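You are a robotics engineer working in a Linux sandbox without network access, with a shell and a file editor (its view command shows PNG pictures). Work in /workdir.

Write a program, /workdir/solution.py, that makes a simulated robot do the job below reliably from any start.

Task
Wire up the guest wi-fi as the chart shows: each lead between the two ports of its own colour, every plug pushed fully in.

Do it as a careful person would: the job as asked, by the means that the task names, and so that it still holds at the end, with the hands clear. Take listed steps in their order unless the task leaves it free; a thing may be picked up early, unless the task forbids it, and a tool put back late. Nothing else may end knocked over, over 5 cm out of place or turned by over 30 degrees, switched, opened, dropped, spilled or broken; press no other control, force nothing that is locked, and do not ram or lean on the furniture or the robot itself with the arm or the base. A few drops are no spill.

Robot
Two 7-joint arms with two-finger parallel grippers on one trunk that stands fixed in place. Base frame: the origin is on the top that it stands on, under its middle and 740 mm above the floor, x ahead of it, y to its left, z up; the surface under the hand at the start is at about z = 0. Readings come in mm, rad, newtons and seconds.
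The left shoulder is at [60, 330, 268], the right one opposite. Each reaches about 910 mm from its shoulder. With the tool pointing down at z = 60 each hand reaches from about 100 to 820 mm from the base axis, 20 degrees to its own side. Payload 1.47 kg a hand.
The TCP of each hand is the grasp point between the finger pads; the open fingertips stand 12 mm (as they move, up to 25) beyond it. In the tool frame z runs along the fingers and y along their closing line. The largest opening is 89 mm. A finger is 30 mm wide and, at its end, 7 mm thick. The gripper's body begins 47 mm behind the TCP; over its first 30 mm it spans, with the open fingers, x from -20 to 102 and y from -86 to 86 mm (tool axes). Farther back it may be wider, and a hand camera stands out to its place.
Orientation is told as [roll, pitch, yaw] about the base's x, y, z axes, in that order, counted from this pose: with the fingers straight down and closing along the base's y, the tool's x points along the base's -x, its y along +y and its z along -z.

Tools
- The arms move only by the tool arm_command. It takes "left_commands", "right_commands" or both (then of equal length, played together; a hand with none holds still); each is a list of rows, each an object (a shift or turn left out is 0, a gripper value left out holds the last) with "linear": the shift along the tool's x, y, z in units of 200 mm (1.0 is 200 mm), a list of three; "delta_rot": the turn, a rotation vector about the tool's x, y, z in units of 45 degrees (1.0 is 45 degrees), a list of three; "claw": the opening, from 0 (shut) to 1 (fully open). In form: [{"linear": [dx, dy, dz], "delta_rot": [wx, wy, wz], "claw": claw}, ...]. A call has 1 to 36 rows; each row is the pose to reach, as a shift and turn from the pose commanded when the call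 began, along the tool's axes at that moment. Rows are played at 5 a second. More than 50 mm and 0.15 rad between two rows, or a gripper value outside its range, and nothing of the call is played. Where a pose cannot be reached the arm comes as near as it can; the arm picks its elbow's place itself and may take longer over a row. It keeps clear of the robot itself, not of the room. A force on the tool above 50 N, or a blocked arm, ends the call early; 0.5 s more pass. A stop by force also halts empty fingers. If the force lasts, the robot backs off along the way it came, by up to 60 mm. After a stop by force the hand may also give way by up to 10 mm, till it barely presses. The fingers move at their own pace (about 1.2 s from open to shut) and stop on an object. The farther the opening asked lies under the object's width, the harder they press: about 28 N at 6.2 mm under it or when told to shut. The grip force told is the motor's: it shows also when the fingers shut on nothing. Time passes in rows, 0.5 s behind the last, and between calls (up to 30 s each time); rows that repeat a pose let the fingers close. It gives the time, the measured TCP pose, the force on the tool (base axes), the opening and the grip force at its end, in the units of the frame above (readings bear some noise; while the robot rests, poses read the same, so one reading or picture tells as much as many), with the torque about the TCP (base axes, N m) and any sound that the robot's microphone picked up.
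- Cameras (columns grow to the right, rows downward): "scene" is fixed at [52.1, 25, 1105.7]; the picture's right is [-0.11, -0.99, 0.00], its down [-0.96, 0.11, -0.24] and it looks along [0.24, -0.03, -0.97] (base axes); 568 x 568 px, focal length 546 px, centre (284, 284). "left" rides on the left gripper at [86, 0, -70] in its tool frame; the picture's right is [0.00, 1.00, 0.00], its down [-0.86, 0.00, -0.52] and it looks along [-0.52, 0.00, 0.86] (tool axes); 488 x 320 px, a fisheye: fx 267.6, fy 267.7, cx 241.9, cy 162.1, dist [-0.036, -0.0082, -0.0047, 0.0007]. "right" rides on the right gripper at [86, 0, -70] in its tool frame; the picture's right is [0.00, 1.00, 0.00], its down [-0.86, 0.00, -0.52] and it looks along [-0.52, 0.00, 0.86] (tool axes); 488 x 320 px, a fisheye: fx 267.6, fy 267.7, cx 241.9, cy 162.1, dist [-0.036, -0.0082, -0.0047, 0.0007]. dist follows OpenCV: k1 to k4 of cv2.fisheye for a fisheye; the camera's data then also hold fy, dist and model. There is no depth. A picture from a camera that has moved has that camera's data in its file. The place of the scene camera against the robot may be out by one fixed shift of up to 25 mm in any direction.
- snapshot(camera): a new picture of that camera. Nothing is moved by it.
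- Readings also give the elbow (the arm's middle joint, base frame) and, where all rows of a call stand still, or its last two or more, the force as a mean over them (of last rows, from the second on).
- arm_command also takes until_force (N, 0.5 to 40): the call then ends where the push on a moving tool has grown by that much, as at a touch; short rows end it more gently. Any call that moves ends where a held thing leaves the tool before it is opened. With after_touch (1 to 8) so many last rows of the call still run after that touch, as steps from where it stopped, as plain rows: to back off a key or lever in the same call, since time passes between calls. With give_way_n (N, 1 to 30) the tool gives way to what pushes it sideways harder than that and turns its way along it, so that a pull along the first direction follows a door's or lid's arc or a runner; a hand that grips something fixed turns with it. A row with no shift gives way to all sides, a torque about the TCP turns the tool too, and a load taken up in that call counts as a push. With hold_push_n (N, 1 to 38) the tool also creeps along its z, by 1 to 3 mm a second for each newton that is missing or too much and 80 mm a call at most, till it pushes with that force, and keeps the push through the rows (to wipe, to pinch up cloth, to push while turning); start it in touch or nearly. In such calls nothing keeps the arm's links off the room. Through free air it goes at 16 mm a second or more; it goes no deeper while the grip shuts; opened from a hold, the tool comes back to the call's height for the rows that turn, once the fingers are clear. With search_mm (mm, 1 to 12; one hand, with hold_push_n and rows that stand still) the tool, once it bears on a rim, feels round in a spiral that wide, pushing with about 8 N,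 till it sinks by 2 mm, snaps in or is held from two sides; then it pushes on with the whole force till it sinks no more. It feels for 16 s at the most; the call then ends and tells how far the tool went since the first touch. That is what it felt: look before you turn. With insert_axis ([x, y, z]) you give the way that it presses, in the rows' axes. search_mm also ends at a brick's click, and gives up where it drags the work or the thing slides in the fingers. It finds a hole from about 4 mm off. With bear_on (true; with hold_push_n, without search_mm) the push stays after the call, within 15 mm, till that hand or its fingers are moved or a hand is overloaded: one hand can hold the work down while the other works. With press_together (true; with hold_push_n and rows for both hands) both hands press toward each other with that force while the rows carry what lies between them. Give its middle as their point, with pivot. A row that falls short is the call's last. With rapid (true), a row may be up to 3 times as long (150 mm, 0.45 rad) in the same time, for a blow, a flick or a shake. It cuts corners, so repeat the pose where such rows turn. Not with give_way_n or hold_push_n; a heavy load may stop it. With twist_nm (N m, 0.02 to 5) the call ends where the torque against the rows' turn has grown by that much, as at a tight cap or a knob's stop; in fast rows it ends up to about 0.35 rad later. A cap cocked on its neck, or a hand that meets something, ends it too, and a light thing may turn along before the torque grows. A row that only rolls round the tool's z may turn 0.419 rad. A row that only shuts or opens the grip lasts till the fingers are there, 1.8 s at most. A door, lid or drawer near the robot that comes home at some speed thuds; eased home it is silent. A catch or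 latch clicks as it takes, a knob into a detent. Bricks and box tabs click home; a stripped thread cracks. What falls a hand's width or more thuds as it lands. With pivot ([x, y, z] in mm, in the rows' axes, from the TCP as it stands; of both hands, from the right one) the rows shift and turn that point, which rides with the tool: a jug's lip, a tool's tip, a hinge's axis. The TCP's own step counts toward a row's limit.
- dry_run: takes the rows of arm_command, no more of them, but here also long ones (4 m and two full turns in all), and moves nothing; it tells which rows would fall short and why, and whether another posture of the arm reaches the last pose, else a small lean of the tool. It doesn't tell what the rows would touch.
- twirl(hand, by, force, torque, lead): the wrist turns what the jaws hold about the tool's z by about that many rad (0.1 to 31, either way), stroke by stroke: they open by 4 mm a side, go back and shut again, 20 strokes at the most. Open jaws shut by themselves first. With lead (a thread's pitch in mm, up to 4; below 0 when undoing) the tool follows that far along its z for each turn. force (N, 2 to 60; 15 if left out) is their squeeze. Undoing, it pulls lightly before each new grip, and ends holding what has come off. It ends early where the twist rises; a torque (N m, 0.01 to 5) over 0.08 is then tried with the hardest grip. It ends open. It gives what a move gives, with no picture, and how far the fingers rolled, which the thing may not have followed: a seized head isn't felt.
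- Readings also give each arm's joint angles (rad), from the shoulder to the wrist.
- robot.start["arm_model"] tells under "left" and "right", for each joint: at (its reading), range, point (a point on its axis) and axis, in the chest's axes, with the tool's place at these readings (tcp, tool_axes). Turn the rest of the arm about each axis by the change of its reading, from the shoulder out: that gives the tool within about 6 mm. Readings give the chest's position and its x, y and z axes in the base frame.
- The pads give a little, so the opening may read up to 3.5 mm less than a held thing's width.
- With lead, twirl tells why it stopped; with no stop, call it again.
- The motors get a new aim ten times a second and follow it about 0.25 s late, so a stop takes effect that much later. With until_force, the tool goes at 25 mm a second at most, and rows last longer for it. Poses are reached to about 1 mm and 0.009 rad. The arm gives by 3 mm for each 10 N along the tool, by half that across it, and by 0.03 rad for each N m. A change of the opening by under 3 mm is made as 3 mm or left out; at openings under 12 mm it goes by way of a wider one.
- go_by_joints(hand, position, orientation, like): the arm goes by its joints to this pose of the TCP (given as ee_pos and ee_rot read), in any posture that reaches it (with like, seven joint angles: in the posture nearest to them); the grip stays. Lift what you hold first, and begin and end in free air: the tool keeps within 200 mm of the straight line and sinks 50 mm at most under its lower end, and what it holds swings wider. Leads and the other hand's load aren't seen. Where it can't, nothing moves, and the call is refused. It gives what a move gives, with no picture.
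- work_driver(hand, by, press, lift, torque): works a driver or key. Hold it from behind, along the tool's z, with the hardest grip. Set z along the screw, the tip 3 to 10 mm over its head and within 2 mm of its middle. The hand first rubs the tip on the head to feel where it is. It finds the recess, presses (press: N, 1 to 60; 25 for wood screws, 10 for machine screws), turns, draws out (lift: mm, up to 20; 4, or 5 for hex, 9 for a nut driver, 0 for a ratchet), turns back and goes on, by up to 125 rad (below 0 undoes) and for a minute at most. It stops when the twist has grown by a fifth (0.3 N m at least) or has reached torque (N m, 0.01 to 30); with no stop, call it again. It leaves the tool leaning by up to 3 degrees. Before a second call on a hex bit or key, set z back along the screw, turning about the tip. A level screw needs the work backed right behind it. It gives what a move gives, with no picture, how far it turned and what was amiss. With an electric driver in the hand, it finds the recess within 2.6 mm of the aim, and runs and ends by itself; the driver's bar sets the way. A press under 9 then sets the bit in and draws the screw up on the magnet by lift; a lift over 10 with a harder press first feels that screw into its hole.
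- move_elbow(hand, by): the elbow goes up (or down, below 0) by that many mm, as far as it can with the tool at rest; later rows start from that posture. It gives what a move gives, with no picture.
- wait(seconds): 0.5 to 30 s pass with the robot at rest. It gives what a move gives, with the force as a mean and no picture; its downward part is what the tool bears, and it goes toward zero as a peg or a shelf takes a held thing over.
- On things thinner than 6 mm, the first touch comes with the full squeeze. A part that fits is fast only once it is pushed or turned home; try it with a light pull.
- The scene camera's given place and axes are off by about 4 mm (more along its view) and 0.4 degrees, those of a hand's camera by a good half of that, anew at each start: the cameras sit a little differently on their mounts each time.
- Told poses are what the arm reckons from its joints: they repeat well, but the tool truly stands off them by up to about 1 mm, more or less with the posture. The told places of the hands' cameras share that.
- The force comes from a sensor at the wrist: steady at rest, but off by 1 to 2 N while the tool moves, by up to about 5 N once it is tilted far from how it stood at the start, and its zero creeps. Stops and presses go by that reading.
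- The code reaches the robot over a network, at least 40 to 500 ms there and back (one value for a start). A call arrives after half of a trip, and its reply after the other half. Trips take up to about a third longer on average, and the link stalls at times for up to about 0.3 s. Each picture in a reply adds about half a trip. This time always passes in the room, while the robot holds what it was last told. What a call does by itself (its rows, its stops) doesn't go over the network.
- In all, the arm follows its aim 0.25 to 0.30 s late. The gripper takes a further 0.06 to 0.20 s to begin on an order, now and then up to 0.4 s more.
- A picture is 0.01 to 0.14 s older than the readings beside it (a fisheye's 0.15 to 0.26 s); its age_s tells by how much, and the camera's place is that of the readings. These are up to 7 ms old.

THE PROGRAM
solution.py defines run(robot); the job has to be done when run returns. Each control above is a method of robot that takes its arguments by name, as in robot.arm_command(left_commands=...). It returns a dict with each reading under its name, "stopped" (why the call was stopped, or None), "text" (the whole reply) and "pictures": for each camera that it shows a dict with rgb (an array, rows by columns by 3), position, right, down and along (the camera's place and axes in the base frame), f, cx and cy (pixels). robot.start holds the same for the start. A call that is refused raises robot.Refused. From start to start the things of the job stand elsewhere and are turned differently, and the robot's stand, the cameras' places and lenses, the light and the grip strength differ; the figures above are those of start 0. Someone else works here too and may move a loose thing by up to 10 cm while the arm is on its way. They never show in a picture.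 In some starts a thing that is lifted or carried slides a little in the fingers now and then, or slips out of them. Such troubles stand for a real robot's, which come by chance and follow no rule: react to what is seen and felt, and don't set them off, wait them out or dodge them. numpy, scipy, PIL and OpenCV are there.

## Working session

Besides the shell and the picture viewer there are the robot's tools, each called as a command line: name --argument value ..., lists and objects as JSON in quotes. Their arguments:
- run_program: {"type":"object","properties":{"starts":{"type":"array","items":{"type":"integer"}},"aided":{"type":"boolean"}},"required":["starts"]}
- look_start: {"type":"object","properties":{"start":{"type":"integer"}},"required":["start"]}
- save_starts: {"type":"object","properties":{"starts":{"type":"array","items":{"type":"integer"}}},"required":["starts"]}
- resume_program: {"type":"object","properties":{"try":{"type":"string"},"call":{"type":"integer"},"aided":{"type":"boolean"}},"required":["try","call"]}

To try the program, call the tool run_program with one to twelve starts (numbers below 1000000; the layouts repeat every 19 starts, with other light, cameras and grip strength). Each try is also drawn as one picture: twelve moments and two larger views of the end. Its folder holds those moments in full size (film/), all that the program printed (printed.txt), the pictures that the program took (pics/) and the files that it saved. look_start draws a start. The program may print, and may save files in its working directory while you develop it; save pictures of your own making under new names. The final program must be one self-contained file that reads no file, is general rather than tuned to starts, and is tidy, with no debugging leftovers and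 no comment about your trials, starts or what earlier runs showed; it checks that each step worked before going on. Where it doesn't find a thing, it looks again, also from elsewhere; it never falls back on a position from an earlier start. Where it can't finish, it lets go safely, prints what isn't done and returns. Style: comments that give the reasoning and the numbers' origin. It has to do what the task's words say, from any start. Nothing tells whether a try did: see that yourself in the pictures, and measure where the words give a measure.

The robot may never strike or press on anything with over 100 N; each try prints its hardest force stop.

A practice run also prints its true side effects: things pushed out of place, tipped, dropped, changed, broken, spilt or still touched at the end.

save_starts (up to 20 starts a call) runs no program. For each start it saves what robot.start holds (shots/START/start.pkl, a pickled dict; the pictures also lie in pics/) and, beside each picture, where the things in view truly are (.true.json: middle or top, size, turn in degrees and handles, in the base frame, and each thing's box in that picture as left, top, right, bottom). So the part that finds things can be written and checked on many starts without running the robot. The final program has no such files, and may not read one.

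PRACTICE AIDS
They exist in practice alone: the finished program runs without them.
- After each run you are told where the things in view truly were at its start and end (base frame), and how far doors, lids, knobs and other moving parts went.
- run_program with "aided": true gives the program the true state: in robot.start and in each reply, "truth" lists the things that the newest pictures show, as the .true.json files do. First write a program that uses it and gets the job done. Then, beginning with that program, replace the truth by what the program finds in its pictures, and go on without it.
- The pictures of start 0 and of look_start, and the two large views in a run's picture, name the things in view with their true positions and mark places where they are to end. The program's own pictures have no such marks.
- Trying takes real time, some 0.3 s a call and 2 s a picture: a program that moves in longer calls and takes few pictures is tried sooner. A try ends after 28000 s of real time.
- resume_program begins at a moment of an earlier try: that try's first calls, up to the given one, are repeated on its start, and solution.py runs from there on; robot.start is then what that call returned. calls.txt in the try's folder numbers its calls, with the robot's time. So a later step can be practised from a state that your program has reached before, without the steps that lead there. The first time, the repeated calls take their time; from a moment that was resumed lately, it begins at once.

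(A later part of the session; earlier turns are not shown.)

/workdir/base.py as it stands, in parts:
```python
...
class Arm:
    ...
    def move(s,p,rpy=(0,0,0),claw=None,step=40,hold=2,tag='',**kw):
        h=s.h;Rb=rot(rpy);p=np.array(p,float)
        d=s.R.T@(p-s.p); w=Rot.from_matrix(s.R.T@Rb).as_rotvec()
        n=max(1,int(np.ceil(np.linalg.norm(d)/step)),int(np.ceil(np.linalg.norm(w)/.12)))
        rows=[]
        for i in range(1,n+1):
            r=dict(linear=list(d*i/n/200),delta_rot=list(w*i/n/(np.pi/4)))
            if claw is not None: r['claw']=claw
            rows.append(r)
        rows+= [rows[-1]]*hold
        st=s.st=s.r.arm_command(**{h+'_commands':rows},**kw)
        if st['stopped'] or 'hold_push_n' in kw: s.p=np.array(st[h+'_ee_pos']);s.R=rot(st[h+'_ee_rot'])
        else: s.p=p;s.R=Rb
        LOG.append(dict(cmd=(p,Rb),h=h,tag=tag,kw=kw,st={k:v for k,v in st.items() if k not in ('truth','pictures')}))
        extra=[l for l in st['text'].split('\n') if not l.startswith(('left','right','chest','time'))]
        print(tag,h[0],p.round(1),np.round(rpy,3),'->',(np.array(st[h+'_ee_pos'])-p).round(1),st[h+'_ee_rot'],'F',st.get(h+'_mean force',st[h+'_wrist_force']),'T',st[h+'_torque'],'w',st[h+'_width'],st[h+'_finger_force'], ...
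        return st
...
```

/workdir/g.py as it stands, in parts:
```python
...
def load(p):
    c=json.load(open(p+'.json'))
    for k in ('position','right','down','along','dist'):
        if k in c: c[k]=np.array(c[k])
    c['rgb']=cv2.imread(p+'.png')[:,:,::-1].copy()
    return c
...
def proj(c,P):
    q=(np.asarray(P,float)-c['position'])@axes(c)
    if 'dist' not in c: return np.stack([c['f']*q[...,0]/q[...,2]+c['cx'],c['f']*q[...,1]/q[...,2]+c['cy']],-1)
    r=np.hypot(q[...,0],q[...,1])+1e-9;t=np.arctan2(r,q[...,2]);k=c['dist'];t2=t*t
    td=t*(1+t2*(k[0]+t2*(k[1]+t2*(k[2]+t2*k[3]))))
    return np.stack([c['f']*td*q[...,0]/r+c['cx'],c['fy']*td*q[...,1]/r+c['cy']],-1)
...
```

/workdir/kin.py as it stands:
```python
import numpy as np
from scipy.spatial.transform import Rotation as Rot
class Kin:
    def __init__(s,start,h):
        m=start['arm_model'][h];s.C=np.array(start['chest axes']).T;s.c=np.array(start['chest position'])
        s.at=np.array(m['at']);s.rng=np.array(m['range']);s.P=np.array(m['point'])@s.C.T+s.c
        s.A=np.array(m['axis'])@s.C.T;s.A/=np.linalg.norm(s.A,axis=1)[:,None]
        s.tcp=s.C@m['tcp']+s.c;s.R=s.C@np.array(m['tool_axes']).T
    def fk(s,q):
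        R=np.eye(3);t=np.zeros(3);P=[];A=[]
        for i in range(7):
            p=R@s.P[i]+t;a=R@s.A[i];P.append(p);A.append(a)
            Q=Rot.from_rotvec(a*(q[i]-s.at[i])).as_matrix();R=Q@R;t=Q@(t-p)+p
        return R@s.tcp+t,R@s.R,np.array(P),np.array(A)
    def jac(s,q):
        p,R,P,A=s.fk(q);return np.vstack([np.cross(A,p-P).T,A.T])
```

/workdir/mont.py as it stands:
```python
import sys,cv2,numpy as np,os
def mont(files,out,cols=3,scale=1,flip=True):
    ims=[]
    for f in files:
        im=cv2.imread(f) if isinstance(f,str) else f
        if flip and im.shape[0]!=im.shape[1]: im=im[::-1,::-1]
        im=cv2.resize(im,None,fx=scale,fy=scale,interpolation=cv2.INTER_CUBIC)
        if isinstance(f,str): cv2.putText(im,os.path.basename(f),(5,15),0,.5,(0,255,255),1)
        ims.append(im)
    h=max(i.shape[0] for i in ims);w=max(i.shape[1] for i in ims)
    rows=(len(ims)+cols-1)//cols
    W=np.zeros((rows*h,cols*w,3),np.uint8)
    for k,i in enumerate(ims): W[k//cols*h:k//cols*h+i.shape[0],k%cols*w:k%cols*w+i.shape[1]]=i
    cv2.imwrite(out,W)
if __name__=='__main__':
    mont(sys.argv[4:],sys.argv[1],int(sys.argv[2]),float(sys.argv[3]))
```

```bash
cd /workdir; python3 - <<'EOF'
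import pickle,numpy as np
from kin import *
from g import *
from mont import mont
L=[]
for s in [0,1,3,7,14,17]:
    d=pickle.load(open(f'shots/{s}/start.pkl','rb'));c=d['pictures']['scene'];im=c['rgb'][:,:,::-1].copy()
    for h in ('left','right'):
        K=Kin(d,h);p,R,P,A=K.fk(d[h+'_joint angles'])
        def ln(a,b,col): cv2.line(im,tuple(proj(c,a).astype(int)),tuple(proj(c,b).astype(int)),col,1)
        Q=list(P)+[p]
        for i in range(7): ln(Q[i],Q[i+1],(0,0,255))
        for i in (1,3,5):
            ln(P[i],P[i]+100*A[i],(0,160,0));ln(P[i],P[i]-100*A[i],(255,0,0))
            for k in (-100,-50,50,100): cv2.circle(im,tuple(proj(c,P[i]+k*A[i]).astype(int)),2,(0,0,0),-1)
    L.append(im)
mont(L,'view/a.png',3,1.1,flip=False)
EOF
```

```text
(no output)
```

View /workdir/view/a.png

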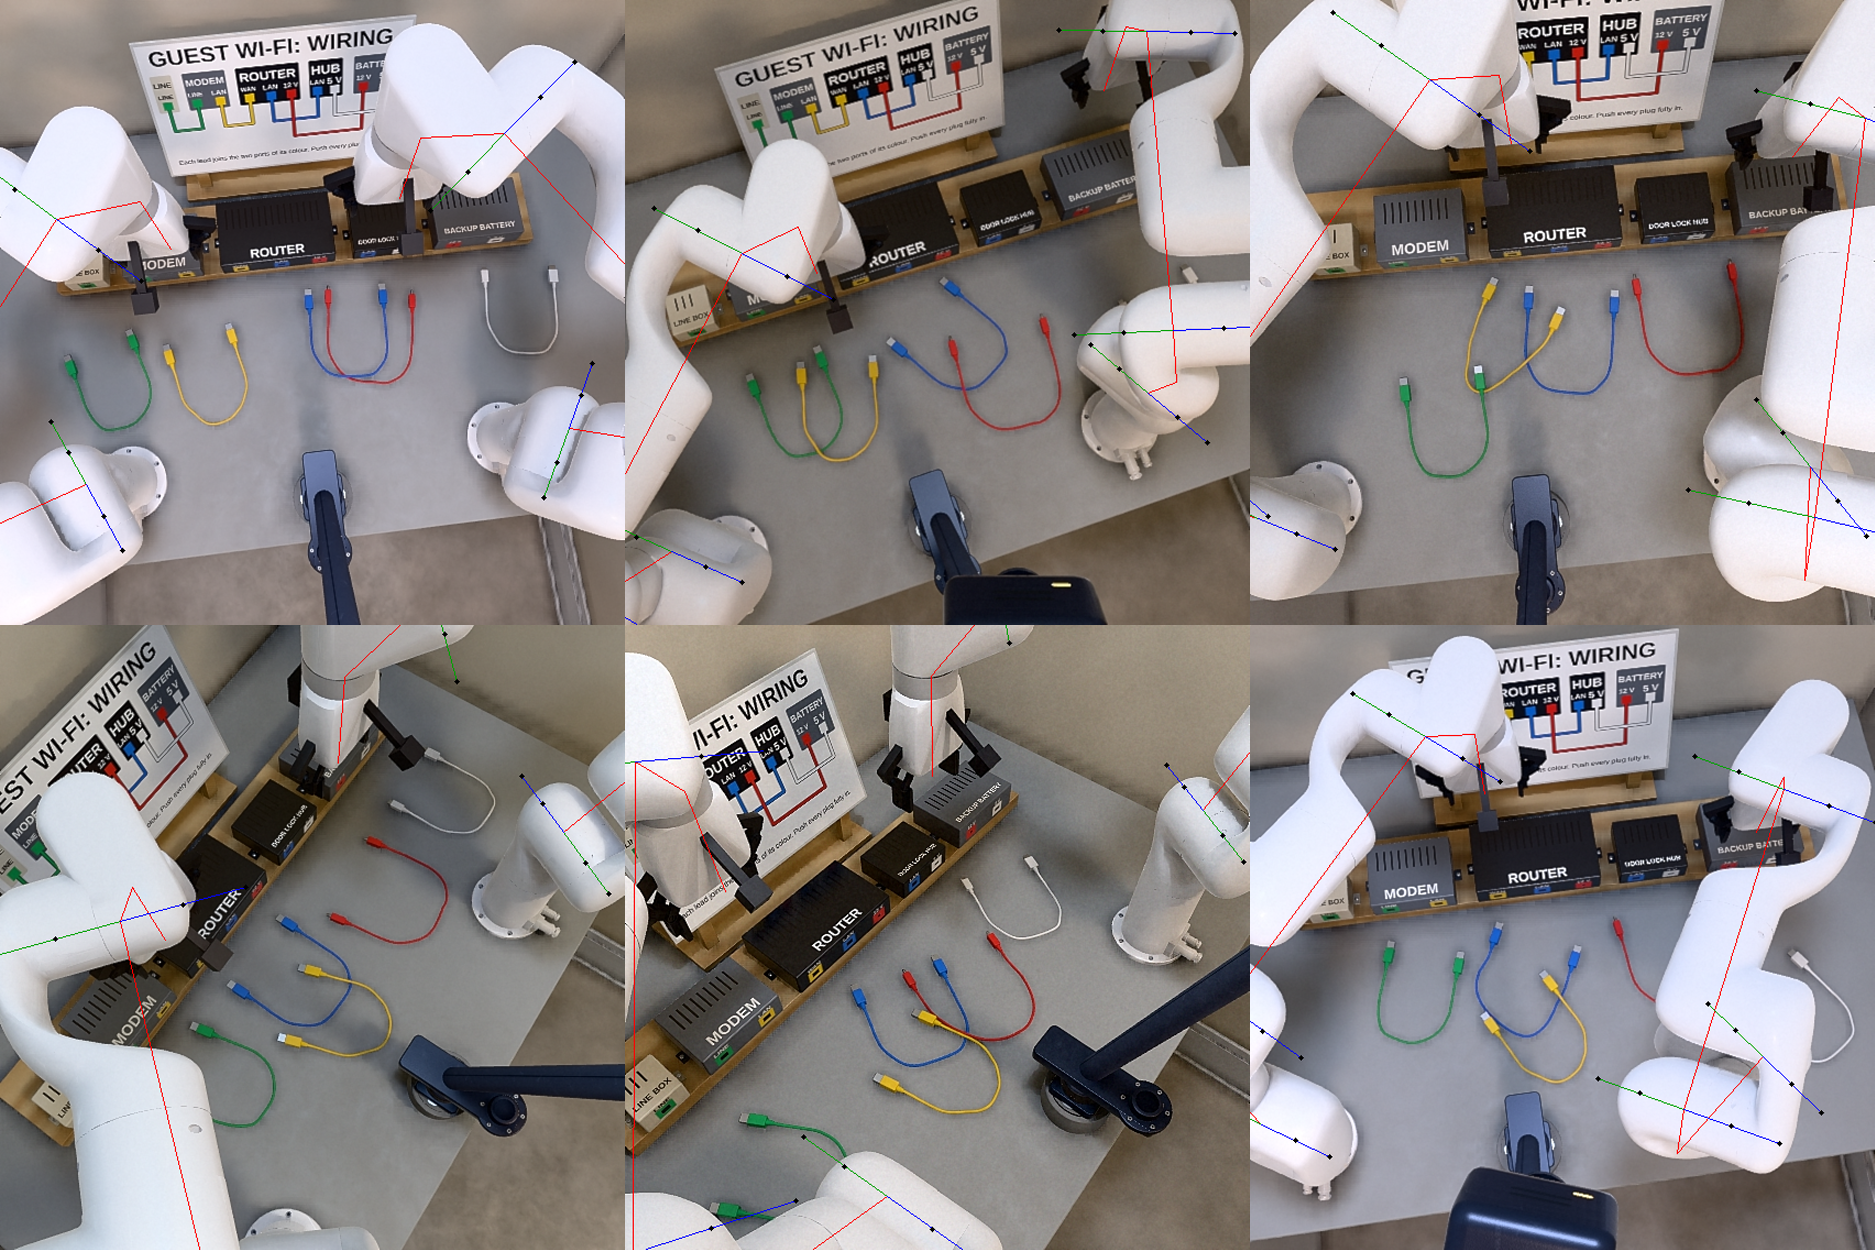

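```bash
cd /workdir; cat > iktest.py <<'EOF'
import pickle,numpy as np
from kin import *
from base import rot
np.set_printoptions(suppress=True,precision=3,linewidth=200)
d=pickle.load(open('shots/0/start.pkl','rb'));K=Kin(d,'left')
L=pickle.load(open('runs/006_start0/log.pkl','rb'))
def track(q,p1,R1,W=np.ones(7)):
    p0,R0,_,_=K.fk(q);w=Rot.from_matrix(R1@R0.T).as_rotvec();n=20
    for i in list(range(1,n+1))+[n,n]:
        p,R,_,_=K.fk(q);J=K.jac(q)
        e=np.r_[p0+(p1-p0)*i/n-p,Rot.from_matrix(Rot.from_rotvec(w*i/n).as_matrix()@R0@R.T).as_rotvec()]
        q=q+W*(J.T@np.linalg.solve((J*W)@J.T,e))
    return q
q=np.array(d['left_joint angles'])
for e in L:
    st=e['st'];q1=np.array(st['left_joint angles'])
    if not e['tag'].startswith('servo') and np.abs(q1-q).max()>.1:
        qp=track(q,*K.fk(q1)[:2]);print(st['left_ee_pos'],q1-q,qp-q1)
    q=q1
EOF
python3 iktest.py
```

```text
[339.6, 249.9, 149.7] [-0.157 -0.058 -0.22   0.59  -0.22  -0.544 -0.085] [ 0.015 -0.007 -0.015 -0.001 -0.012  0.005  0.01 ]
[330.5, 316.4, 149.6] [-0.362 -0.057  0.122  0.064  0.058  0.01  -0.276] [ 0.201 -0.092 -0.19  -0.016 -0.166  0.075  0.14 ]
[306.3, 312.6, 80.2] [-0.089  0.12   0.009  0.18  -0.031 -0.283  0.291] [-0.001  0.     0.001  0.     0.001 -0.    -0.001]
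[306.7, 312.7, 26.2] [ 0.048  0.29  -0.079  0.033 -0.004 -0.321 -0.015] [-0.001  0.     0.001  0.     0.001 -0.    -0.001]
[306.9, 313.0, 70.0] [-0.042 -0.245  0.061 -0.024 -0.007  0.265  0.015] [-0.001  0.     0.001  0.     0.001 -0.    -0.001]
[375.5, 280.2, 69.9] [ 0.27   0.304 -0.108 -0.229  0.182 -0.085 -0.321] [-0.001  0.     0.001  0.     0.    -0.    -0.   ]
[387.3, 280.3, 130.9] [-0.068 -0.238  0.082 -0.024 -0.119  0.241  0.101] [ 0. -0. -0. -0. -0.  0.  0.]
[330.2, 431.0, 149.6] [-0.245 -0.384 -0.24   0.07  -0.331  0.254 -0.225] [-0.091  0.057  0.081  0.009  0.078 -0.045 -0.065]
[277.6, 422.2, 80.0] [-0.291  0.056  0.074  0.26  -0.033 -0.246  0.677] [ 0.003 -0.002 -0.004 -0.    -0.003  0.002  0.002]
[278.1, 422.6, 26.2] [ 0.073  0.32  -0.143  0.029 -0.06  -0.351  0.009] [-0.  0.  0.  0.  0. -0. -0.]
[277.7, 422.3, 69.9] [-0.068 -0.271  0.117 -0.021  0.04   0.294 -0.005] [ 0. -0. -0. -0. -0.  0.  0.]
[375.6, 379.8, 69.5] [ 0.58   0.342 -0.229 -0.253  0.196 -0.149 -0.637] [ 0.003 -0.001 -0.003 -0.    -0.002  0.001  0.002]
[385.6, 380.7, 129.4] [-0.154 -0.255  0.189 -0.039 -0.117  0.281  0.101] [-0.001  0.     0.001  0.     0.001 -0.    -0.   ]
[329.8, 251.3, 150.5] [ 0.11  -0.164  0.333  0.123  0.103  0.105  0.374] [-0.014  0.005  0.014  0.001  0.011 -0.004 -0.009]
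[269.9, 249.1, 80.2] [-0.105 -0.04   0.063  0.277 -0.038 -0.21   0.281] [ 0.001 -0.    -0.001 -0.    -0.001  0.     0.001]
[270.1, 249.0, 26.6] [ 0.021  0.314 -0.068  0.035 -0.044 -0.347  0.005] [ 0. -0. -0. -0. -0.  0.  0.]
[269.7, 248.9, 70.2] [-0.021 -0.267  0.056 -0.024  0.032  0.29  -0.004] [ 0.001 -0.    -0.001 -0.    -0.001  0.     0.001]
[376.0, 200.2, 70.1] [ 0.306  0.499 -0.166 -0.367  0.267 -0.151 -0.363] [ 0.002 -0.    -0.002 -0.    -0.001  0.     0.   ]
[399.4, 198.0, 137.8] [-0.048 -0.226  0.061 -0.039 -0.163  0.197  0.133] [ 0.004 -0.001 -0.004 -0.    -0.002  0.     0.001]
```

```bash
mkdir -p /workdir/src; cd /workdir; cat > src/10_arm.py <<'EOF'
# ----------------------------------------------------------------------------- arms

DOWN = np.diag([-1.0, 1.0, -1.0])   # tool axes with the fingers straight down
FULL_OPENING = 89.0
TIP = 25.0            # nearly shut fingertips stand this far beyond the TCP
# Shoulder, elbow and wrist housings, as the scene camera shows them: drums of 48 mm
# radius that reach 105 mm outward and 60 mm inward along their joint's axis.
DRUM_RADIUS, DRUM_OUT, DRUM_IN = 48.0, 105.0, 60.0
# Corners of the gripper's body with its camera (tool axes).
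HAND_CORNERS = np.array([(x, y, z) for x, y in ((-25, -86), (-25, 86), (105, -30), (105, 30))
                         for z in (-47, -110)], float)
WALL_MARGIN = 8.0     # on top of the drums, whose real corners are rounded
JOINT_MARGIN = 0.04   # at a limit the arm would swing its elbow in a way not foreseen


def turn(vector):
    return cv2.Rodrigues(np.asarray(vector, float))[0]


def turn_between(first, second):
    """Rotation vector (base axes) that takes one orientation to the other."""
    return Rotation.from_matrix(second @ np.swapaxes(first, -1, -2)).as_rotvec()


def wrap(angle):
    return (angle + np.pi) % (2 * np.pi) - np.pi


def heading(yaw):
    return np.array([np.cos(yaw), np.sin(yaw), 0.0])


def attitude(yaw, pitch=0.0, roll=0.0):
    """Tool axes; a positive pitch leans the wrist ahead, so the camera looks more steeply."""
    return Rotation.from_euler("xyz", [roll, pitch, yaw]).as_matrix() @ DOWN


def pose(point, yaw=0.0, pitch=0.0, roll=0.0):
    return np.array(point, float), attitude(yaw, pitch, roll)


def between(first, second, step, angle):
    """Evenly spaced poses after `first` up to `second`."""
    shift, swing = second[0] - first[0], turn_between(first[1], second[1])
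    count = int(max(1, np.ceil(np.linalg.norm(shift) / step), np.ceil(np.linalg.norm(swing) / angle)))
    return [(first[0] + shift * k / count, turn(swing * k / count) @ first[1])
            for k in range(1, count + 1)]


class Trouble(Exception):
    """A step did not work; the caller looks again and tries anew."""


class Arm:
    """One arm: its readings, a model of its joints, and moves that keep it off the walls.

    The controller follows rows with the least joint motion, so the same rule run on
    the model tells beforehand where the elbow will be.
    """

    def __init__(self, robot, name):
        self.robot, self.name = robot, name
        self.side = 1.0 if name == "left" else -1.0
        model = robot.start["arm_model"][name]
        chest = np.array(robot.start["chest axes"]).T
        origin = np.array(robot.start["chest position"])
        self.zero = np.array(model["at"])
        self.limits = np.array(model["range"])
        self.points = np.array(model["point"]) @ chest.T + origin
        axes = np.array(model["axis"]) @ chest.T
        self.axes = axes / np.linalg.norm(axes, axis=1, keepdims=True)
        self.tool = (chest @ model["tcp"] + origin, chest @ np.array(model["tool_axes"]).T)
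        self.shoulder = self.points[0]
        self.read(robot.start)
        self.aim = self.pose
        self.wall = 0.0

    def read(self, reply):
        self.reply = reply
        self.joints = np.array(reply[self.name + "_joint angles"])
        self.pose = (np.array(reply[self.name + "_ee_pos"]),
                     Rotation.from_euler("xyz", reply[self.name + "_ee_rot"]).as_matrix() @ DOWN)
        self.width = reply[self.name + "_width"]
        self.force = np.array(reply.get(self.name + "_mean force", reply[self.name + "_wrist_force"]))

    # ---- the model; every method takes a whole batch of postures

    def chain(self, joints):
        """Tool place, tool axes, joint points and joint axes."""
        rotation = np.tile(np.eye(3), (len(joints), 1, 1))
        shift = np.zeros((len(joints), 3))
        points, axes = [], []
        for k in range(7):
            points.append(rotation @ self.points[k] + shift)
            axes.append(rotation @ self.axes[k])
            step = Rotation.from_rotvec(axes[k] * (joints[:, k:k + 1] - self.zero[k])).as_matrix()
            rotation = step @ rotation
            shift = np.einsum("nij,nj->ni", step, shift - points[k]) + points[k]
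        return (rotation @ self.tool[0] + shift, rotation @ self.tool[1],
                np.stack(points, 1), np.stack(axes, 1))

    def toward(self, joints, goal):
        """One least-motion step to a pose; also tells how far off it was (mm)."""
        place, tool, points, axes = self.chain(joints)
        lever = 200.0   # makes radians comparable with millimetres
        jacobian = np.concatenate([np.cross(axes, place[:, None] - points), axes * lever], 2)
        miss = np.concatenate([goal[0] - place, turn_between(tool, goal[1]) * lever], 1)
        normal = np.swapaxes(jacobian, 1, 2) @ jacobian + np.eye(6)
        step = (jacobian @ np.linalg.solve(normal, miss[..., None]))[..., 0]
        step /= np.maximum(1.0, np.abs(step).max(1, keepdims=True) / 0.5)
        return joints + step, np.linalg.norm(miss, axis=1)

    def outreach(self, joints):
        """How far the arm stands out toward its own wall, and how near the mast its elbow is."""
        place, tool, points, axes = self.chain(joints)
        y, lean = self.side * points[..., 1], axes[..., 1]
        drums = y + np.maximum(DRUM_OUT * lean, -DRUM_IN * lean) \
            + DRUM_RADIUS * np.sqrt(np.maximum(0.0, 1 - lean ** 2))
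        hand = self.side * (place[:, 1:2] + tool[:, 1] @ HAND_CORNERS.T)
        parts = np.concatenate([drums[:, 1::2], y[:, 2:3] + DRUM_IN, hand], 1)
        return parts.max(1), y[:, 2:4].min(1), points[:, 3, 2]

    def slack(self, joints):
        """Room to spare, in mm or its like; below zero the posture is not allowed."""
        out, inner, height = self.outreach(joints)
        free = np.minimum(joints - self.limits[:, 0], self.limits[:, 1] - joints).min(1)
        # The elbow stays up, over the things on the table, and away from the camera mast.
        return np.minimum.reduce([self.wall - WALL_MARGIN - out, (free - JOINT_MARGIN) * 300,
                                  inner - 150.0, height - 400.0])

    def follow(self, joints, start, path):
        """End postures after straight moves through `path`, and the least slack on the way."""
        least = np.full(len(joints), np.inf)
        for goal in path:
            for between_pose in between(start, goal, 25.0, 0.12):
                joints, _ = self.toward(joints, between_pose)
                least = np.minimum(least, self.slack(joints))
            joints, miss = self.toward(joints, goal)
            least[miss > 6.0] = -np.inf
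            start = goal
        return joints, least

    def postures(self, goal):
        """Elbow-up postures that reach a pose, spread over the elbow's swing."""
        offset = goal[0] - self.shoulder
        bearing = -self.side * np.arctan2(offset[1], offset[0])
        joints = np.array([(bearing + twist + swing, lean, -twist, 2.6, 0.0, 0.8, 0.0)
                           for twist in np.linspace(-1.5, 1.5, 11) for lean in (-0.8, -0.3, 0.3)
                           for swing in (-0.3, 0.3)])
        tool = self.chain(joints)[1]
        spin = np.einsum("nij,j->ni", np.swapaxes(tool, 1, 2), goal[1][:, 0])
        joints[:, 6] = self.side * -np.arctan2(spin[:, 1], spin[:, 0]) * -1
        for _ in range(12):
            joints, miss = self.toward(joints, goal)
        joints[:, 0::2] = wrap(joints[:, 0::2])
        return joints[(miss < 1.0) & (np.abs(joints[:, [0, 2, 4]]).max(1) < 2.3) & (self.slack(joints) > 0)]

    def plan(self, path):
        """How to run through `path` with room to spare: (cost, posture to take at path[0]).

        The posture is None where plain rows from here will do; the plan is None where
        nothing will.
        """
        least = self.follow(self.joints[None], self.aim, path)[1][0]
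        if least > 12.0:
            return 0.0, None
        options = self.postures(path[0])
        if len(options):
            spare = np.minimum(self.follow(options, path[0], path[1:])[1], self.slack(options))
            # On its way there by joints the arm must clear the wall and the table's things.
            floor = min(self.pose[0][2], path[0][0][2]) - 30.0
            for share in np.linspace(0.1, 0.9, 9):
                joints = self.joints + share * (options - self.joints)
                place = self.chain(joints)[0]
                spare = np.minimum(spare, self.wall - self.outreach(joints)[0])
                spare[(place[:, 2] < floor) | (place[:, 0] > max(430.0, self.pose[0][0]))] = -np.inf
            cost = 1.0 + 0.5 * np.abs(options - self.joints).max(1) + np.maximum(0.0, 25.0 - spare) / 5
            cost[spare < 0] = np.inf
            best = int(np.argmin(cost))
            if spare[best] > max(least, 0.0):
                return cost[best], options[best]
        return (2.0, None) if least > 0 else None

    # ---- moves

    def rows(self, path, opening=None, step=40.0, hold=0):
        start, rows = self.aim, []
        for goal in path:
            for place, tool in between(start, goal, step, 0.13):
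                rows.append({"linear": (self.aim[1].T @ (place - self.aim[0]) / 200).tolist(),
                             "delta_rot": (self.aim[1].T @ turn_between(self.aim[1], tool)
                                           / (np.pi / 4)).tolist()})
            start = goal
        if opening is not None:
            for row in rows:
                row["claw"] = opening / FULL_OPENING
        return rows + rows[-1:] * hold

    def move(self, *path, opening=None, step=40.0, hold=0, **options):
        """Straight moves through the poses of `path`; tells whether the call ran to its end."""
        rows = self.rows(path, opening, step, hold)
        if len(rows) > 36:
            way = [self.aim, *path]
            fine = [p for a, b in zip(way, way[1:]) for p in between(a, b, step + 0.01, 0.131)]
            return (self.move(*fine[:30], opening=opening, step=step + 0.1, **options)
                    and self.move(*fine[30:], opening=opening, step=step + 0.1, hold=hold, **options))
        reply = self.robot.arm_command(**{self.name + "_commands": rows}, **options)
        self.read(reply)
        done = not reply["stopped"] and "approached as far as" not in reply["text"]
        self.aim = path[-1] if done and "hold_push_n" not in options else self.pose
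        return done

    def grip(self, opening):
        self.move(self.aim, opening=opening)

    def begin(self, path, plan, opening=None):
        """Go to the first pose of a planned path, in the posture that the plan asks for."""
        if plan[1] is None:
            if not self.move(path[0], opening=opening):
                raise Trouble("the %s arm did not get to its place" % self.name)
            return
        angles = Rotation.from_matrix(path[0][1] @ DOWN).as_euler("xyz")
        try:
            self.read(self.robot.go_by_joints(hand=self.name, position=path[0][0].tolist(),
                                              orientation=angles.tolist(), like=plan[1].tolist()))
        except self.robot.Refused as refusal:
            raise Trouble("the %s arm cannot change its posture: %s" % (self.name, refusal))
        self.aim = self.pose
        if self.follow(self.joints[None], self.aim, path)[1][0] < -WALL_MARGIN:
            raise Trouble("the %s arm took another posture than planned" % self.name)
        if opening is not None and abs(opening - self.width) > 3.0:
            self.grip(opening)

    def go(self, *path, opening=None):
        """Plan for the whole path and go to its first pose."""
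        plan = self.plan(path)
        if plan is None:
            raise Trouble("the %s arm has no room for this move" % self.name)
        self.begin(path, plan, opening)
EOF
cat > src/00_head.py <<'EOF'
import cv2
import numpy as np
from scipy.optimize import least_squares
from scipy.spatial.transform import Rotation

EOF
cat > t_arm.py <<'EOF'
import pickle,time,types
exec(open('src/00_head.py').read()+open('src/10_arm.py').read())
np.set_printoptions(suppress=True,precision=2,linewidth=200)
for s in (0,1,2,17):
    r=types.SimpleNamespace(start=pickle.load(open(f'shots/{s}/start.pkl','rb')))
    for h in ('left','right'):
        a=Arm(r,h);print(s,h,a.outreach(a.joints[None]));a.wall=max(490,a.outreach(a.joints[None])[0][0]+10)
        g=pose((340,150*a.side,200),0,-.3)
        t=time.time();P=a.postures(g);print(len(P),time.time()-t,a.plan([g]),time.time()-t)
a=Arm(r,'left')
for wall in (500,600,700):
  a.wall=wall
  print('wall',wall)
  for yaw in (-1.2,-.6,0,.6,1.2):
    print(yaw,[ (int(a.slack(P).max()) if len(P:=a.postures(pose((x,y,27),yaw))) else None) for x in (240,270,350) for y in (-100,100,250,330,wall-120)])
EOF
python3 t_arm.py
```

```text
0 left (array([558.33]), array([449.]), array([538.1]))
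43 0.006905794143676758 (np.float64(3.6292172271768206), array([ 0.28, -0.68,  0.39,  2.76,  0.1 ,  0.77, -2.59])) 0.01939105987548828
0 right (array([499.41]), array([388.43]), array([559.37]))
24 0.006227970123291016 (np.float64(5.445782840202296), array([ 0.2 , -0.7 ,  0.47,  2.76,  0.18,  0.78, -2.65])) 0.01819300651550293
1 left (array([455.66]), array([348.32]), array([563.51]))
19 0.006451606750488281 (np.float64(1.4364812108857512), array([-0.1 , -0.85,  0.75,  2.74,  0.52,  0.87, -2.91])) 0.018699169158935547
1 right (array([512.]), array([275.34]), array([562.42]))
27 0.006350517272949219 (np.float64(3.6512899135473087), array([ 0.39, -0.66,  0.27,  2.77, -0.01,  0.77, -2.5 ])) 0.020129680633544922
2 left (array([467.61]), array([193.3]), array([527.57]))
19 0.006251096725463867 (np.float64(3.64089019863194), array([ 0.23, -0.69,  0.44,  2.76,  0.15,  0.78, -2.63])) 0.01930546760559082
2 right (array([440.37]), array([295.94]), array([552.49]))
19 0.006397247314453125 (0.0, None) 0.010133981704711914
17 left (array([444.73]), array([271.31]), array([548.69]))
19 0.006260871887207031 (np.float64(1.5965546791276637), array([-0.1 , -0.85,  0.75,  2.74,  0.52,  0.87, -2.91])) 0.018657445907592773
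17 right (array([453.26]), array([164.56]), array([509.38]))
19 0.006229877471923828 (np.float64(3.612529184500332), array([ 0.23, -0.7 ,  0.44,  2.76,  0.15,  0.78, -2.63])) 0.018950939178466797
wall 500
-1.2 [47, 55, None, None, None, 47, 66, 13, None, 3, 46, 102, 56, 53, 3]
-0.6 [55, 68, None, None, None, 54, 67, 17, 0, 4, 50, 62, 56, 65, 27]
0 [55, 68, None, None, None, 53, 78, 23, 5, 9, 50, 102, 47, 66, 25]
0.6 [56, 69, 5, None, None, 54, 77, 30, None, 15, 53, 102, 85, 57, 25]
1.2 [55, 69, 7, None, None, 54, 77, 31, 14, 17, 51, 101, 66, 82, 56]
wall 600
-1.2 [87, 75, None, None, 3, 76, 92, 19, 9, 3, 46, 125, 87, 75, 3]
-0.6 [88, 75, None, None, 27, 94, 93, 19, 0, 27, 85, 100, 82, 75, 27]
0 [89, 83, None, None, 23, 91, 97, 23, 5, 25, 82, 149, 84, 73, 25]
0.6 [96, 89, 5, None, 26, 93, 101, 30, 0, 26, 83, 152, 89, 75, 26]
1.2 [95, 89, 7, None, 20, 95, 103, 31, 14, 41, 86, 151, 87, 82, 57]
wall 700
-1.2 [87, 75, None, None, 3, 76, 92, 23, 22, 3, 46, 125, 91, 91, 3]
-0.6 [88, 75, None, None, 27, 94, 93, 22, 0, 27, 85, 100, 82, 75, 27]
0 [89, 83, None, None, 25, 91, 97, 23, 5, 25, 82, 151, 84, 73, 25]
0.6 [96, 99, 5, None, 26, 93, 114, 30, 0, 26, 83, 152, 89, 75, 26]
1.2 [95, 98, 8, None, 57, 95, 114, 34, 14, 57, 86, 152, 103, 82, 57]
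```

```bash
cd /workdir; ls; ls src runs view | head -100; cat src/00_head.py; cat src/10_arm.py
```

```text
base.py
g.py
iktest.py
kin.py
mont.py
pics
pp.py
runs
shots
solution.py
src
start0
t_arm.py
view
runs:
002_start0
003_start0
004_start0
005_start0
006_start0

src:
00_head.py
10_arm.py

view:
a.png
b.png
scene0.png
scene1.png
scene2.png
scene3.png
import cv2
import numpy as np
from scipy.optimize import least_squares
from scipy.spatial.transform import Rotation

# ----------------------------------------------------------------------------- arms

DOWN = np.diag([-1.0, 1.0, -1.0])   # tool axes with the fingers straight down
FULL_OPENING = 89.0
TIP = 25.0            # nearly shut fingertips stand this far beyond the TCP
# Shoulder, elbow and wrist housings, as the scene camera shows them: drums of 48 mm
# radius that reach 105 mm outward and 60 mm inward along their joint's axis.
DRUM_RADIUS, DRUM_OUT, DRUM_IN = 48.0, 105.0, 60.0
# Corners of the gripper's body with its camera (tool axes).
HAND_CORNERS = np.array([(x, y, z) for x, y in ((-25, -86), (-25, 86), (105, -30), (105, 30))
                         for z in (-47, -110)], float)
WALL_MARGIN = 8.0     # on top of the drums, whose real corners are rounded
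JOINT_MARGIN = 0.04   # at a limit the arm would swing its elbow in a way not foreseen


def turn(vector):
    return cv2.Rodrigues(np.asarray(vector, float))[0]


def turn_between(first, second):
    """Rotation vector (base axes) that takes one orientation to the other."""
    return Rotation.from_matrix(second @ np.swapaxes(first, -1, -2)).as_rotvec()


def wrap(angle):
    return (angle + np.pi) % (2 * np.pi) - np.pi


def heading(yaw):
    return np.array([np.cos(yaw), np.sin(yaw), 0.0])


def attitude(yaw, pitch=0.0, roll=0.0):
    """Tool axes; a positive pitch leans the wrist ahead, so the camera looks more steeply."""
    return Rotation.from_euler("xyz", [roll, pitch, yaw]).as_matrix() @ DOWN


def pose(point, yaw=0.0, pitch=0.0, roll=0.0):
    return np.array(point, float), attitude(yaw, pitch, roll)


def between(first, second, step, angle):
    """Evenly spaced poses after `first` up to `second`."""
    shift, swing = second[0] - first[0], turn_between(first[1], second[1])
    count = int(max(1, np.ceil(np.linalg.norm(shift) / step), np.ceil(np.linalg.norm(swing) / angle)))
    return [(first[0] + shift * k / count, turn(swing * k / count) @ first[1])
            for k in range(1, count + 1)]


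class Trouble(Exception):
    """A step did not work; the caller looks again and tries anew."""


class Arm:
    """One arm: its readings, a model of its joints, and moves that keep it off the walls.

    The controller follows rows with the least joint motion, so the same rule run on
    the model tells beforehand where the elbow will be.
    """

    def __init__(self, robot, name):
        self.robot, self.name = robot, name
        self.side = 1.0 if name == "left" else -1.0
        model = robot.start["arm_model"][name]
        chest = np.array(robot.start["chest axes"]).T
        origin = np.array(robot.start["chest position"])
        self.zero = np.array(model["at"])
        self.limits = np.array(model["range"])
        self.points = np.array(model["point"]) @ chest.T + origin
        axes = np.array(model["axis"]) @ chest.T
        self.axes = axes / np.linalg.norm(axes, axis=1, keepdims=True)
        self.tool = (chest @ model["tcp"] + origin, chest @ np.array(model["tool_axes"]).T)
        self.shoulder = self.points[0]
        self.read(robot.start)
        self.aim = self.pose
        self.wall = 0.0

    def read(self, reply):
        self.reply = reply
        self.joints = np.array(reply[self.name + "_joint angles"])
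        self.pose = (np.array(reply[self.name + "_ee_pos"]),
                     Rotation.from_euler("xyz", reply[self.name + "_ee_rot"]).as_matrix() @ DOWN)
        self.width = reply[self.name + "_width"]
        self.force = np.array(reply.get(self.name + "_mean force", reply[self.name + "_wrist_force"]))

    # ---- the model; every method takes a whole batch of postures

    def chain(self, joints):
        """Tool place, tool axes, joint points and joint axes."""
        rotation = np.tile(np.eye(3), (len(joints), 1, 1))
        shift = np.zeros((len(joints), 3))
        points, axes = [], []
        for k in range(7):
            points.append(rotation @ self.points[k] + shift)
            axes.append(rotation @ self.axes[k])
            step = Rotation.from_rotvec(axes[k] * (joints[:, k:k + 1] - self.zero[k])).as_matrix()
            rotation = step @ rotation
            shift = np.einsum("nij,nj->ni", step, shift - points[k]) + points[k]
        return (rotation @ self.tool[0] + shift, rotation @ self.tool[1],
                np.stack(points, 1), np.stack(axes, 1))

    def toward(self, joints, goal):
        """One least-motion step to a pose; also tells how far off it was (mm)."""
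        place, tool, points, axes = self.chain(joints)
        lever = 200.0   # makes radians comparable with millimetres
        jacobian = np.concatenate([np.cross(axes, place[:, None] - points), axes * lever], 2)
        miss = np.concatenate([goal[0] - place, turn_between(tool, goal[1]) * lever], 1)
        normal = np.swapaxes(jacobian, 1, 2) @ jacobian + np.eye(6)
        step = (jacobian @ np.linalg.solve(normal, miss[..., None]))[..., 0]
        step /= np.maximum(1.0, np.abs(step).max(1, keepdims=True) / 0.5)
        return joints + step, np.linalg.norm(miss, axis=1)

    def outreach(self, joints):
        """How far the arm stands out toward its own wall, and how near the mast its elbow is."""
        place, tool, points, axes = self.chain(joints)
        y, lean = self.side * points[..., 1], axes[..., 1]
        drums = y + np.maximum(DRUM_OUT * lean, -DRUM_IN * lean) \
            + DRUM_RADIUS * np.sqrt(np.maximum(0.0, 1 - lean ** 2))
        hand = self.side * (place[:, 1:2] + tool[:, 1] @ HAND_CORNERS.T)
        parts = np.concatenate([drums[:, 1::2], y[:, 2:3] + DRUM_IN, hand], 1)
        return parts.max(1), y[:, 2:4].min(1), points[:, 3, 2]

    def slack(self, joints):
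        """Room to spare, in mm or its like; below zero the posture is not allowed."""
        out, inner, height = self.outreach(joints)
        free = np.minimum(joints - self.limits[:, 0], self.limits[:, 1] - joints).min(1)
        # The elbow stays up, over the things on the table, and away from the camera mast.
        return np.minimum.reduce([self.wall - WALL_MARGIN - out, (free - JOINT_MARGIN) * 300,
                                  inner - 150.0, height - 400.0])

    def follow(self, joints, start, path):
        """End postures after straight moves through `path`, and the least slack on the way."""
        least = np.full(len(joints), np.inf)
        for goal in path:
            for between_pose in between(start, goal, 25.0, 0.12):
                joints, _ = self.toward(joints, between_pose)
                least = np.minimum(least, self.slack(joints))
            joints, miss = self.toward(joints, goal)
            least[miss > 6.0] = -np.inf
            start = goal
        return joints, least

    def postures(self, goal):
        """Elbow-up postures that reach a pose, spread over the elbow's swing."""
        offset = goal[0] - self.shoulder
        bearing = -self.side * np.arctan2(offset[1], offset[0])
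        joints = np.array([(bearing + twist + swing, lean, -twist, 2.6, 0.0, 0.8, 0.0)
                           for twist in np.linspace(-1.5, 1.5, 11) for lean in (-0.8, -0.3, 0.3)
                           for swing in (-0.3, 0.3)])
        tool = self.chain(joints)[1]
        spin = np.einsum("nij,j->ni", np.swapaxes(tool, 1, 2), goal[1][:, 0])
        joints[:, 6] = self.side * -np.arctan2(spin[:, 1], spin[:, 0]) * -1
        for _ in range(12):
            joints, miss = self.toward(joints, goal)
        joints[:, 0::2] = wrap(joints[:, 0::2])
        return joints[(miss < 1.0) & (np.abs(joints[:, [0, 2, 4]]).max(1) < 2.3) & (self.slack(joints) > 0)]

    def plan(self, path):
        """How to run through `path` with room to spare: (cost, posture to take at path[0]).

        The posture is None where plain rows from here will do; the plan is None where
        nothing will.
        """
        least = self.follow(self.joints[None], self.aim, path)[1][0]
        if least > 12.0:
            return 0.0, None
        options = self.postures(path[0])
        if len(options):
            spare = np.minimum(self.follow(options, path[0], path[1:])[1], self.slack(options))
            # On its way there by joints the arm must clear the wall and the table's things.
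            floor = min(self.pose[0][2], path[0][0][2]) - 30.0
            for share in np.linspace(0.1, 0.9, 9):
                joints = self.joints + share * (options - self.joints)
                place = self.chain(joints)[0]
                spare = np.minimum(spare, self.wall - self.outreach(joints)[0])
                spare[(place[:, 2] < floor) | (place[:, 0] > max(430.0, self.pose[0][0]))] = -np.inf
            cost = 1.0 + 0.5 * np.abs(options - self.joints).max(1) + np.maximum(0.0, 25.0 - spare) / 5
            cost[spare < 0] = np.inf
            best = int(np.argmin(cost))
            if spare[best] > max(least, 0.0):
                return cost[best], options[best]
        return (2.0, None) if least > 0 else None

    # ---- moves

    def rows(self, path, opening=None, step=40.0, hold=0):
        start, rows = self.aim, []
        for goal in path:
            for place, tool in between(start, goal, step, 0.13):
                rows.append({"linear": (self.aim[1].T @ (place - self.aim[0]) / 200).tolist(),
                             "delta_rot": (self.aim[1].T @ turn_between(self.aim[1], tool)
                                           / (np.pi / 4)).tolist()})
            start = goal
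        if opening is not None:
            for row in rows:
                row["claw"] = opening / FULL_OPENING
        return rows + rows[-1:] * hold

    def move(self, *path, opening=None, step=40.0, hold=0, **options):
        """Straight moves through the poses of `path`; tells whether the call ran to its end."""
        rows = self.rows(path, opening, step, hold)
        if len(rows) > 36:
            way = [self.aim, *path]
            fine = [p for a, b in zip(way, way[1:]) for p in between(a, b, step + 0.01, 0.131)]
            return (self.move(*fine[:30], opening=opening, step=step + 0.1, **options)
                    and self.move(*fine[30:], opening=opening, step=step + 0.1, hold=hold, **options))
        reply = self.robot.arm_command(**{self.name + "_commands": rows}, **options)
        self.read(reply)
        done = not reply["stopped"] and "approached as far as" not in reply["text"]
        self.aim = path[-1] if done and "hold_push_n" not in options else self.pose
        return done

    def grip(self, opening):
        self.move(self.aim, opening=opening)

    def begin(self, path, plan, opening=None):
        """Go to the first pose of a planned path, in the posture that the plan asks for."""
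        if plan[1] is None:
            if not self.move(path[0], opening=opening):
                raise Trouble("the %s arm did not get to its place" % self.name)
            return
        angles = Rotation.from_matrix(path[0][1] @ DOWN).as_euler("xyz")
        try:
            self.read(self.robot.go_by_joints(hand=self.name, position=path[0][0].tolist(),
                                              orientation=angles.tolist(), like=plan[1].tolist()))
        except self.robot.Refused as refusal:
            raise Trouble("the %s arm cannot change its posture: %s" % (self.name, refusal))
        self.aim = self.pose
        if self.follow(self.joints[None], self.aim, path)[1][0] < -WALL_MARGIN:
            raise Trouble("the %s arm took another posture than planned" % self.name)
        if opening is not None and abs(opening - self.width) > 3.0:
            self.grip(opening)

    def go(self, *path, opening=None):
        """Plan for the whole path and go to its first pose."""
        plan = self.plan(path)
        if plan is None:
            raise Trouble("the %s arm has no room for this move" % self.name)
        self.begin(path, plan, opening)
```

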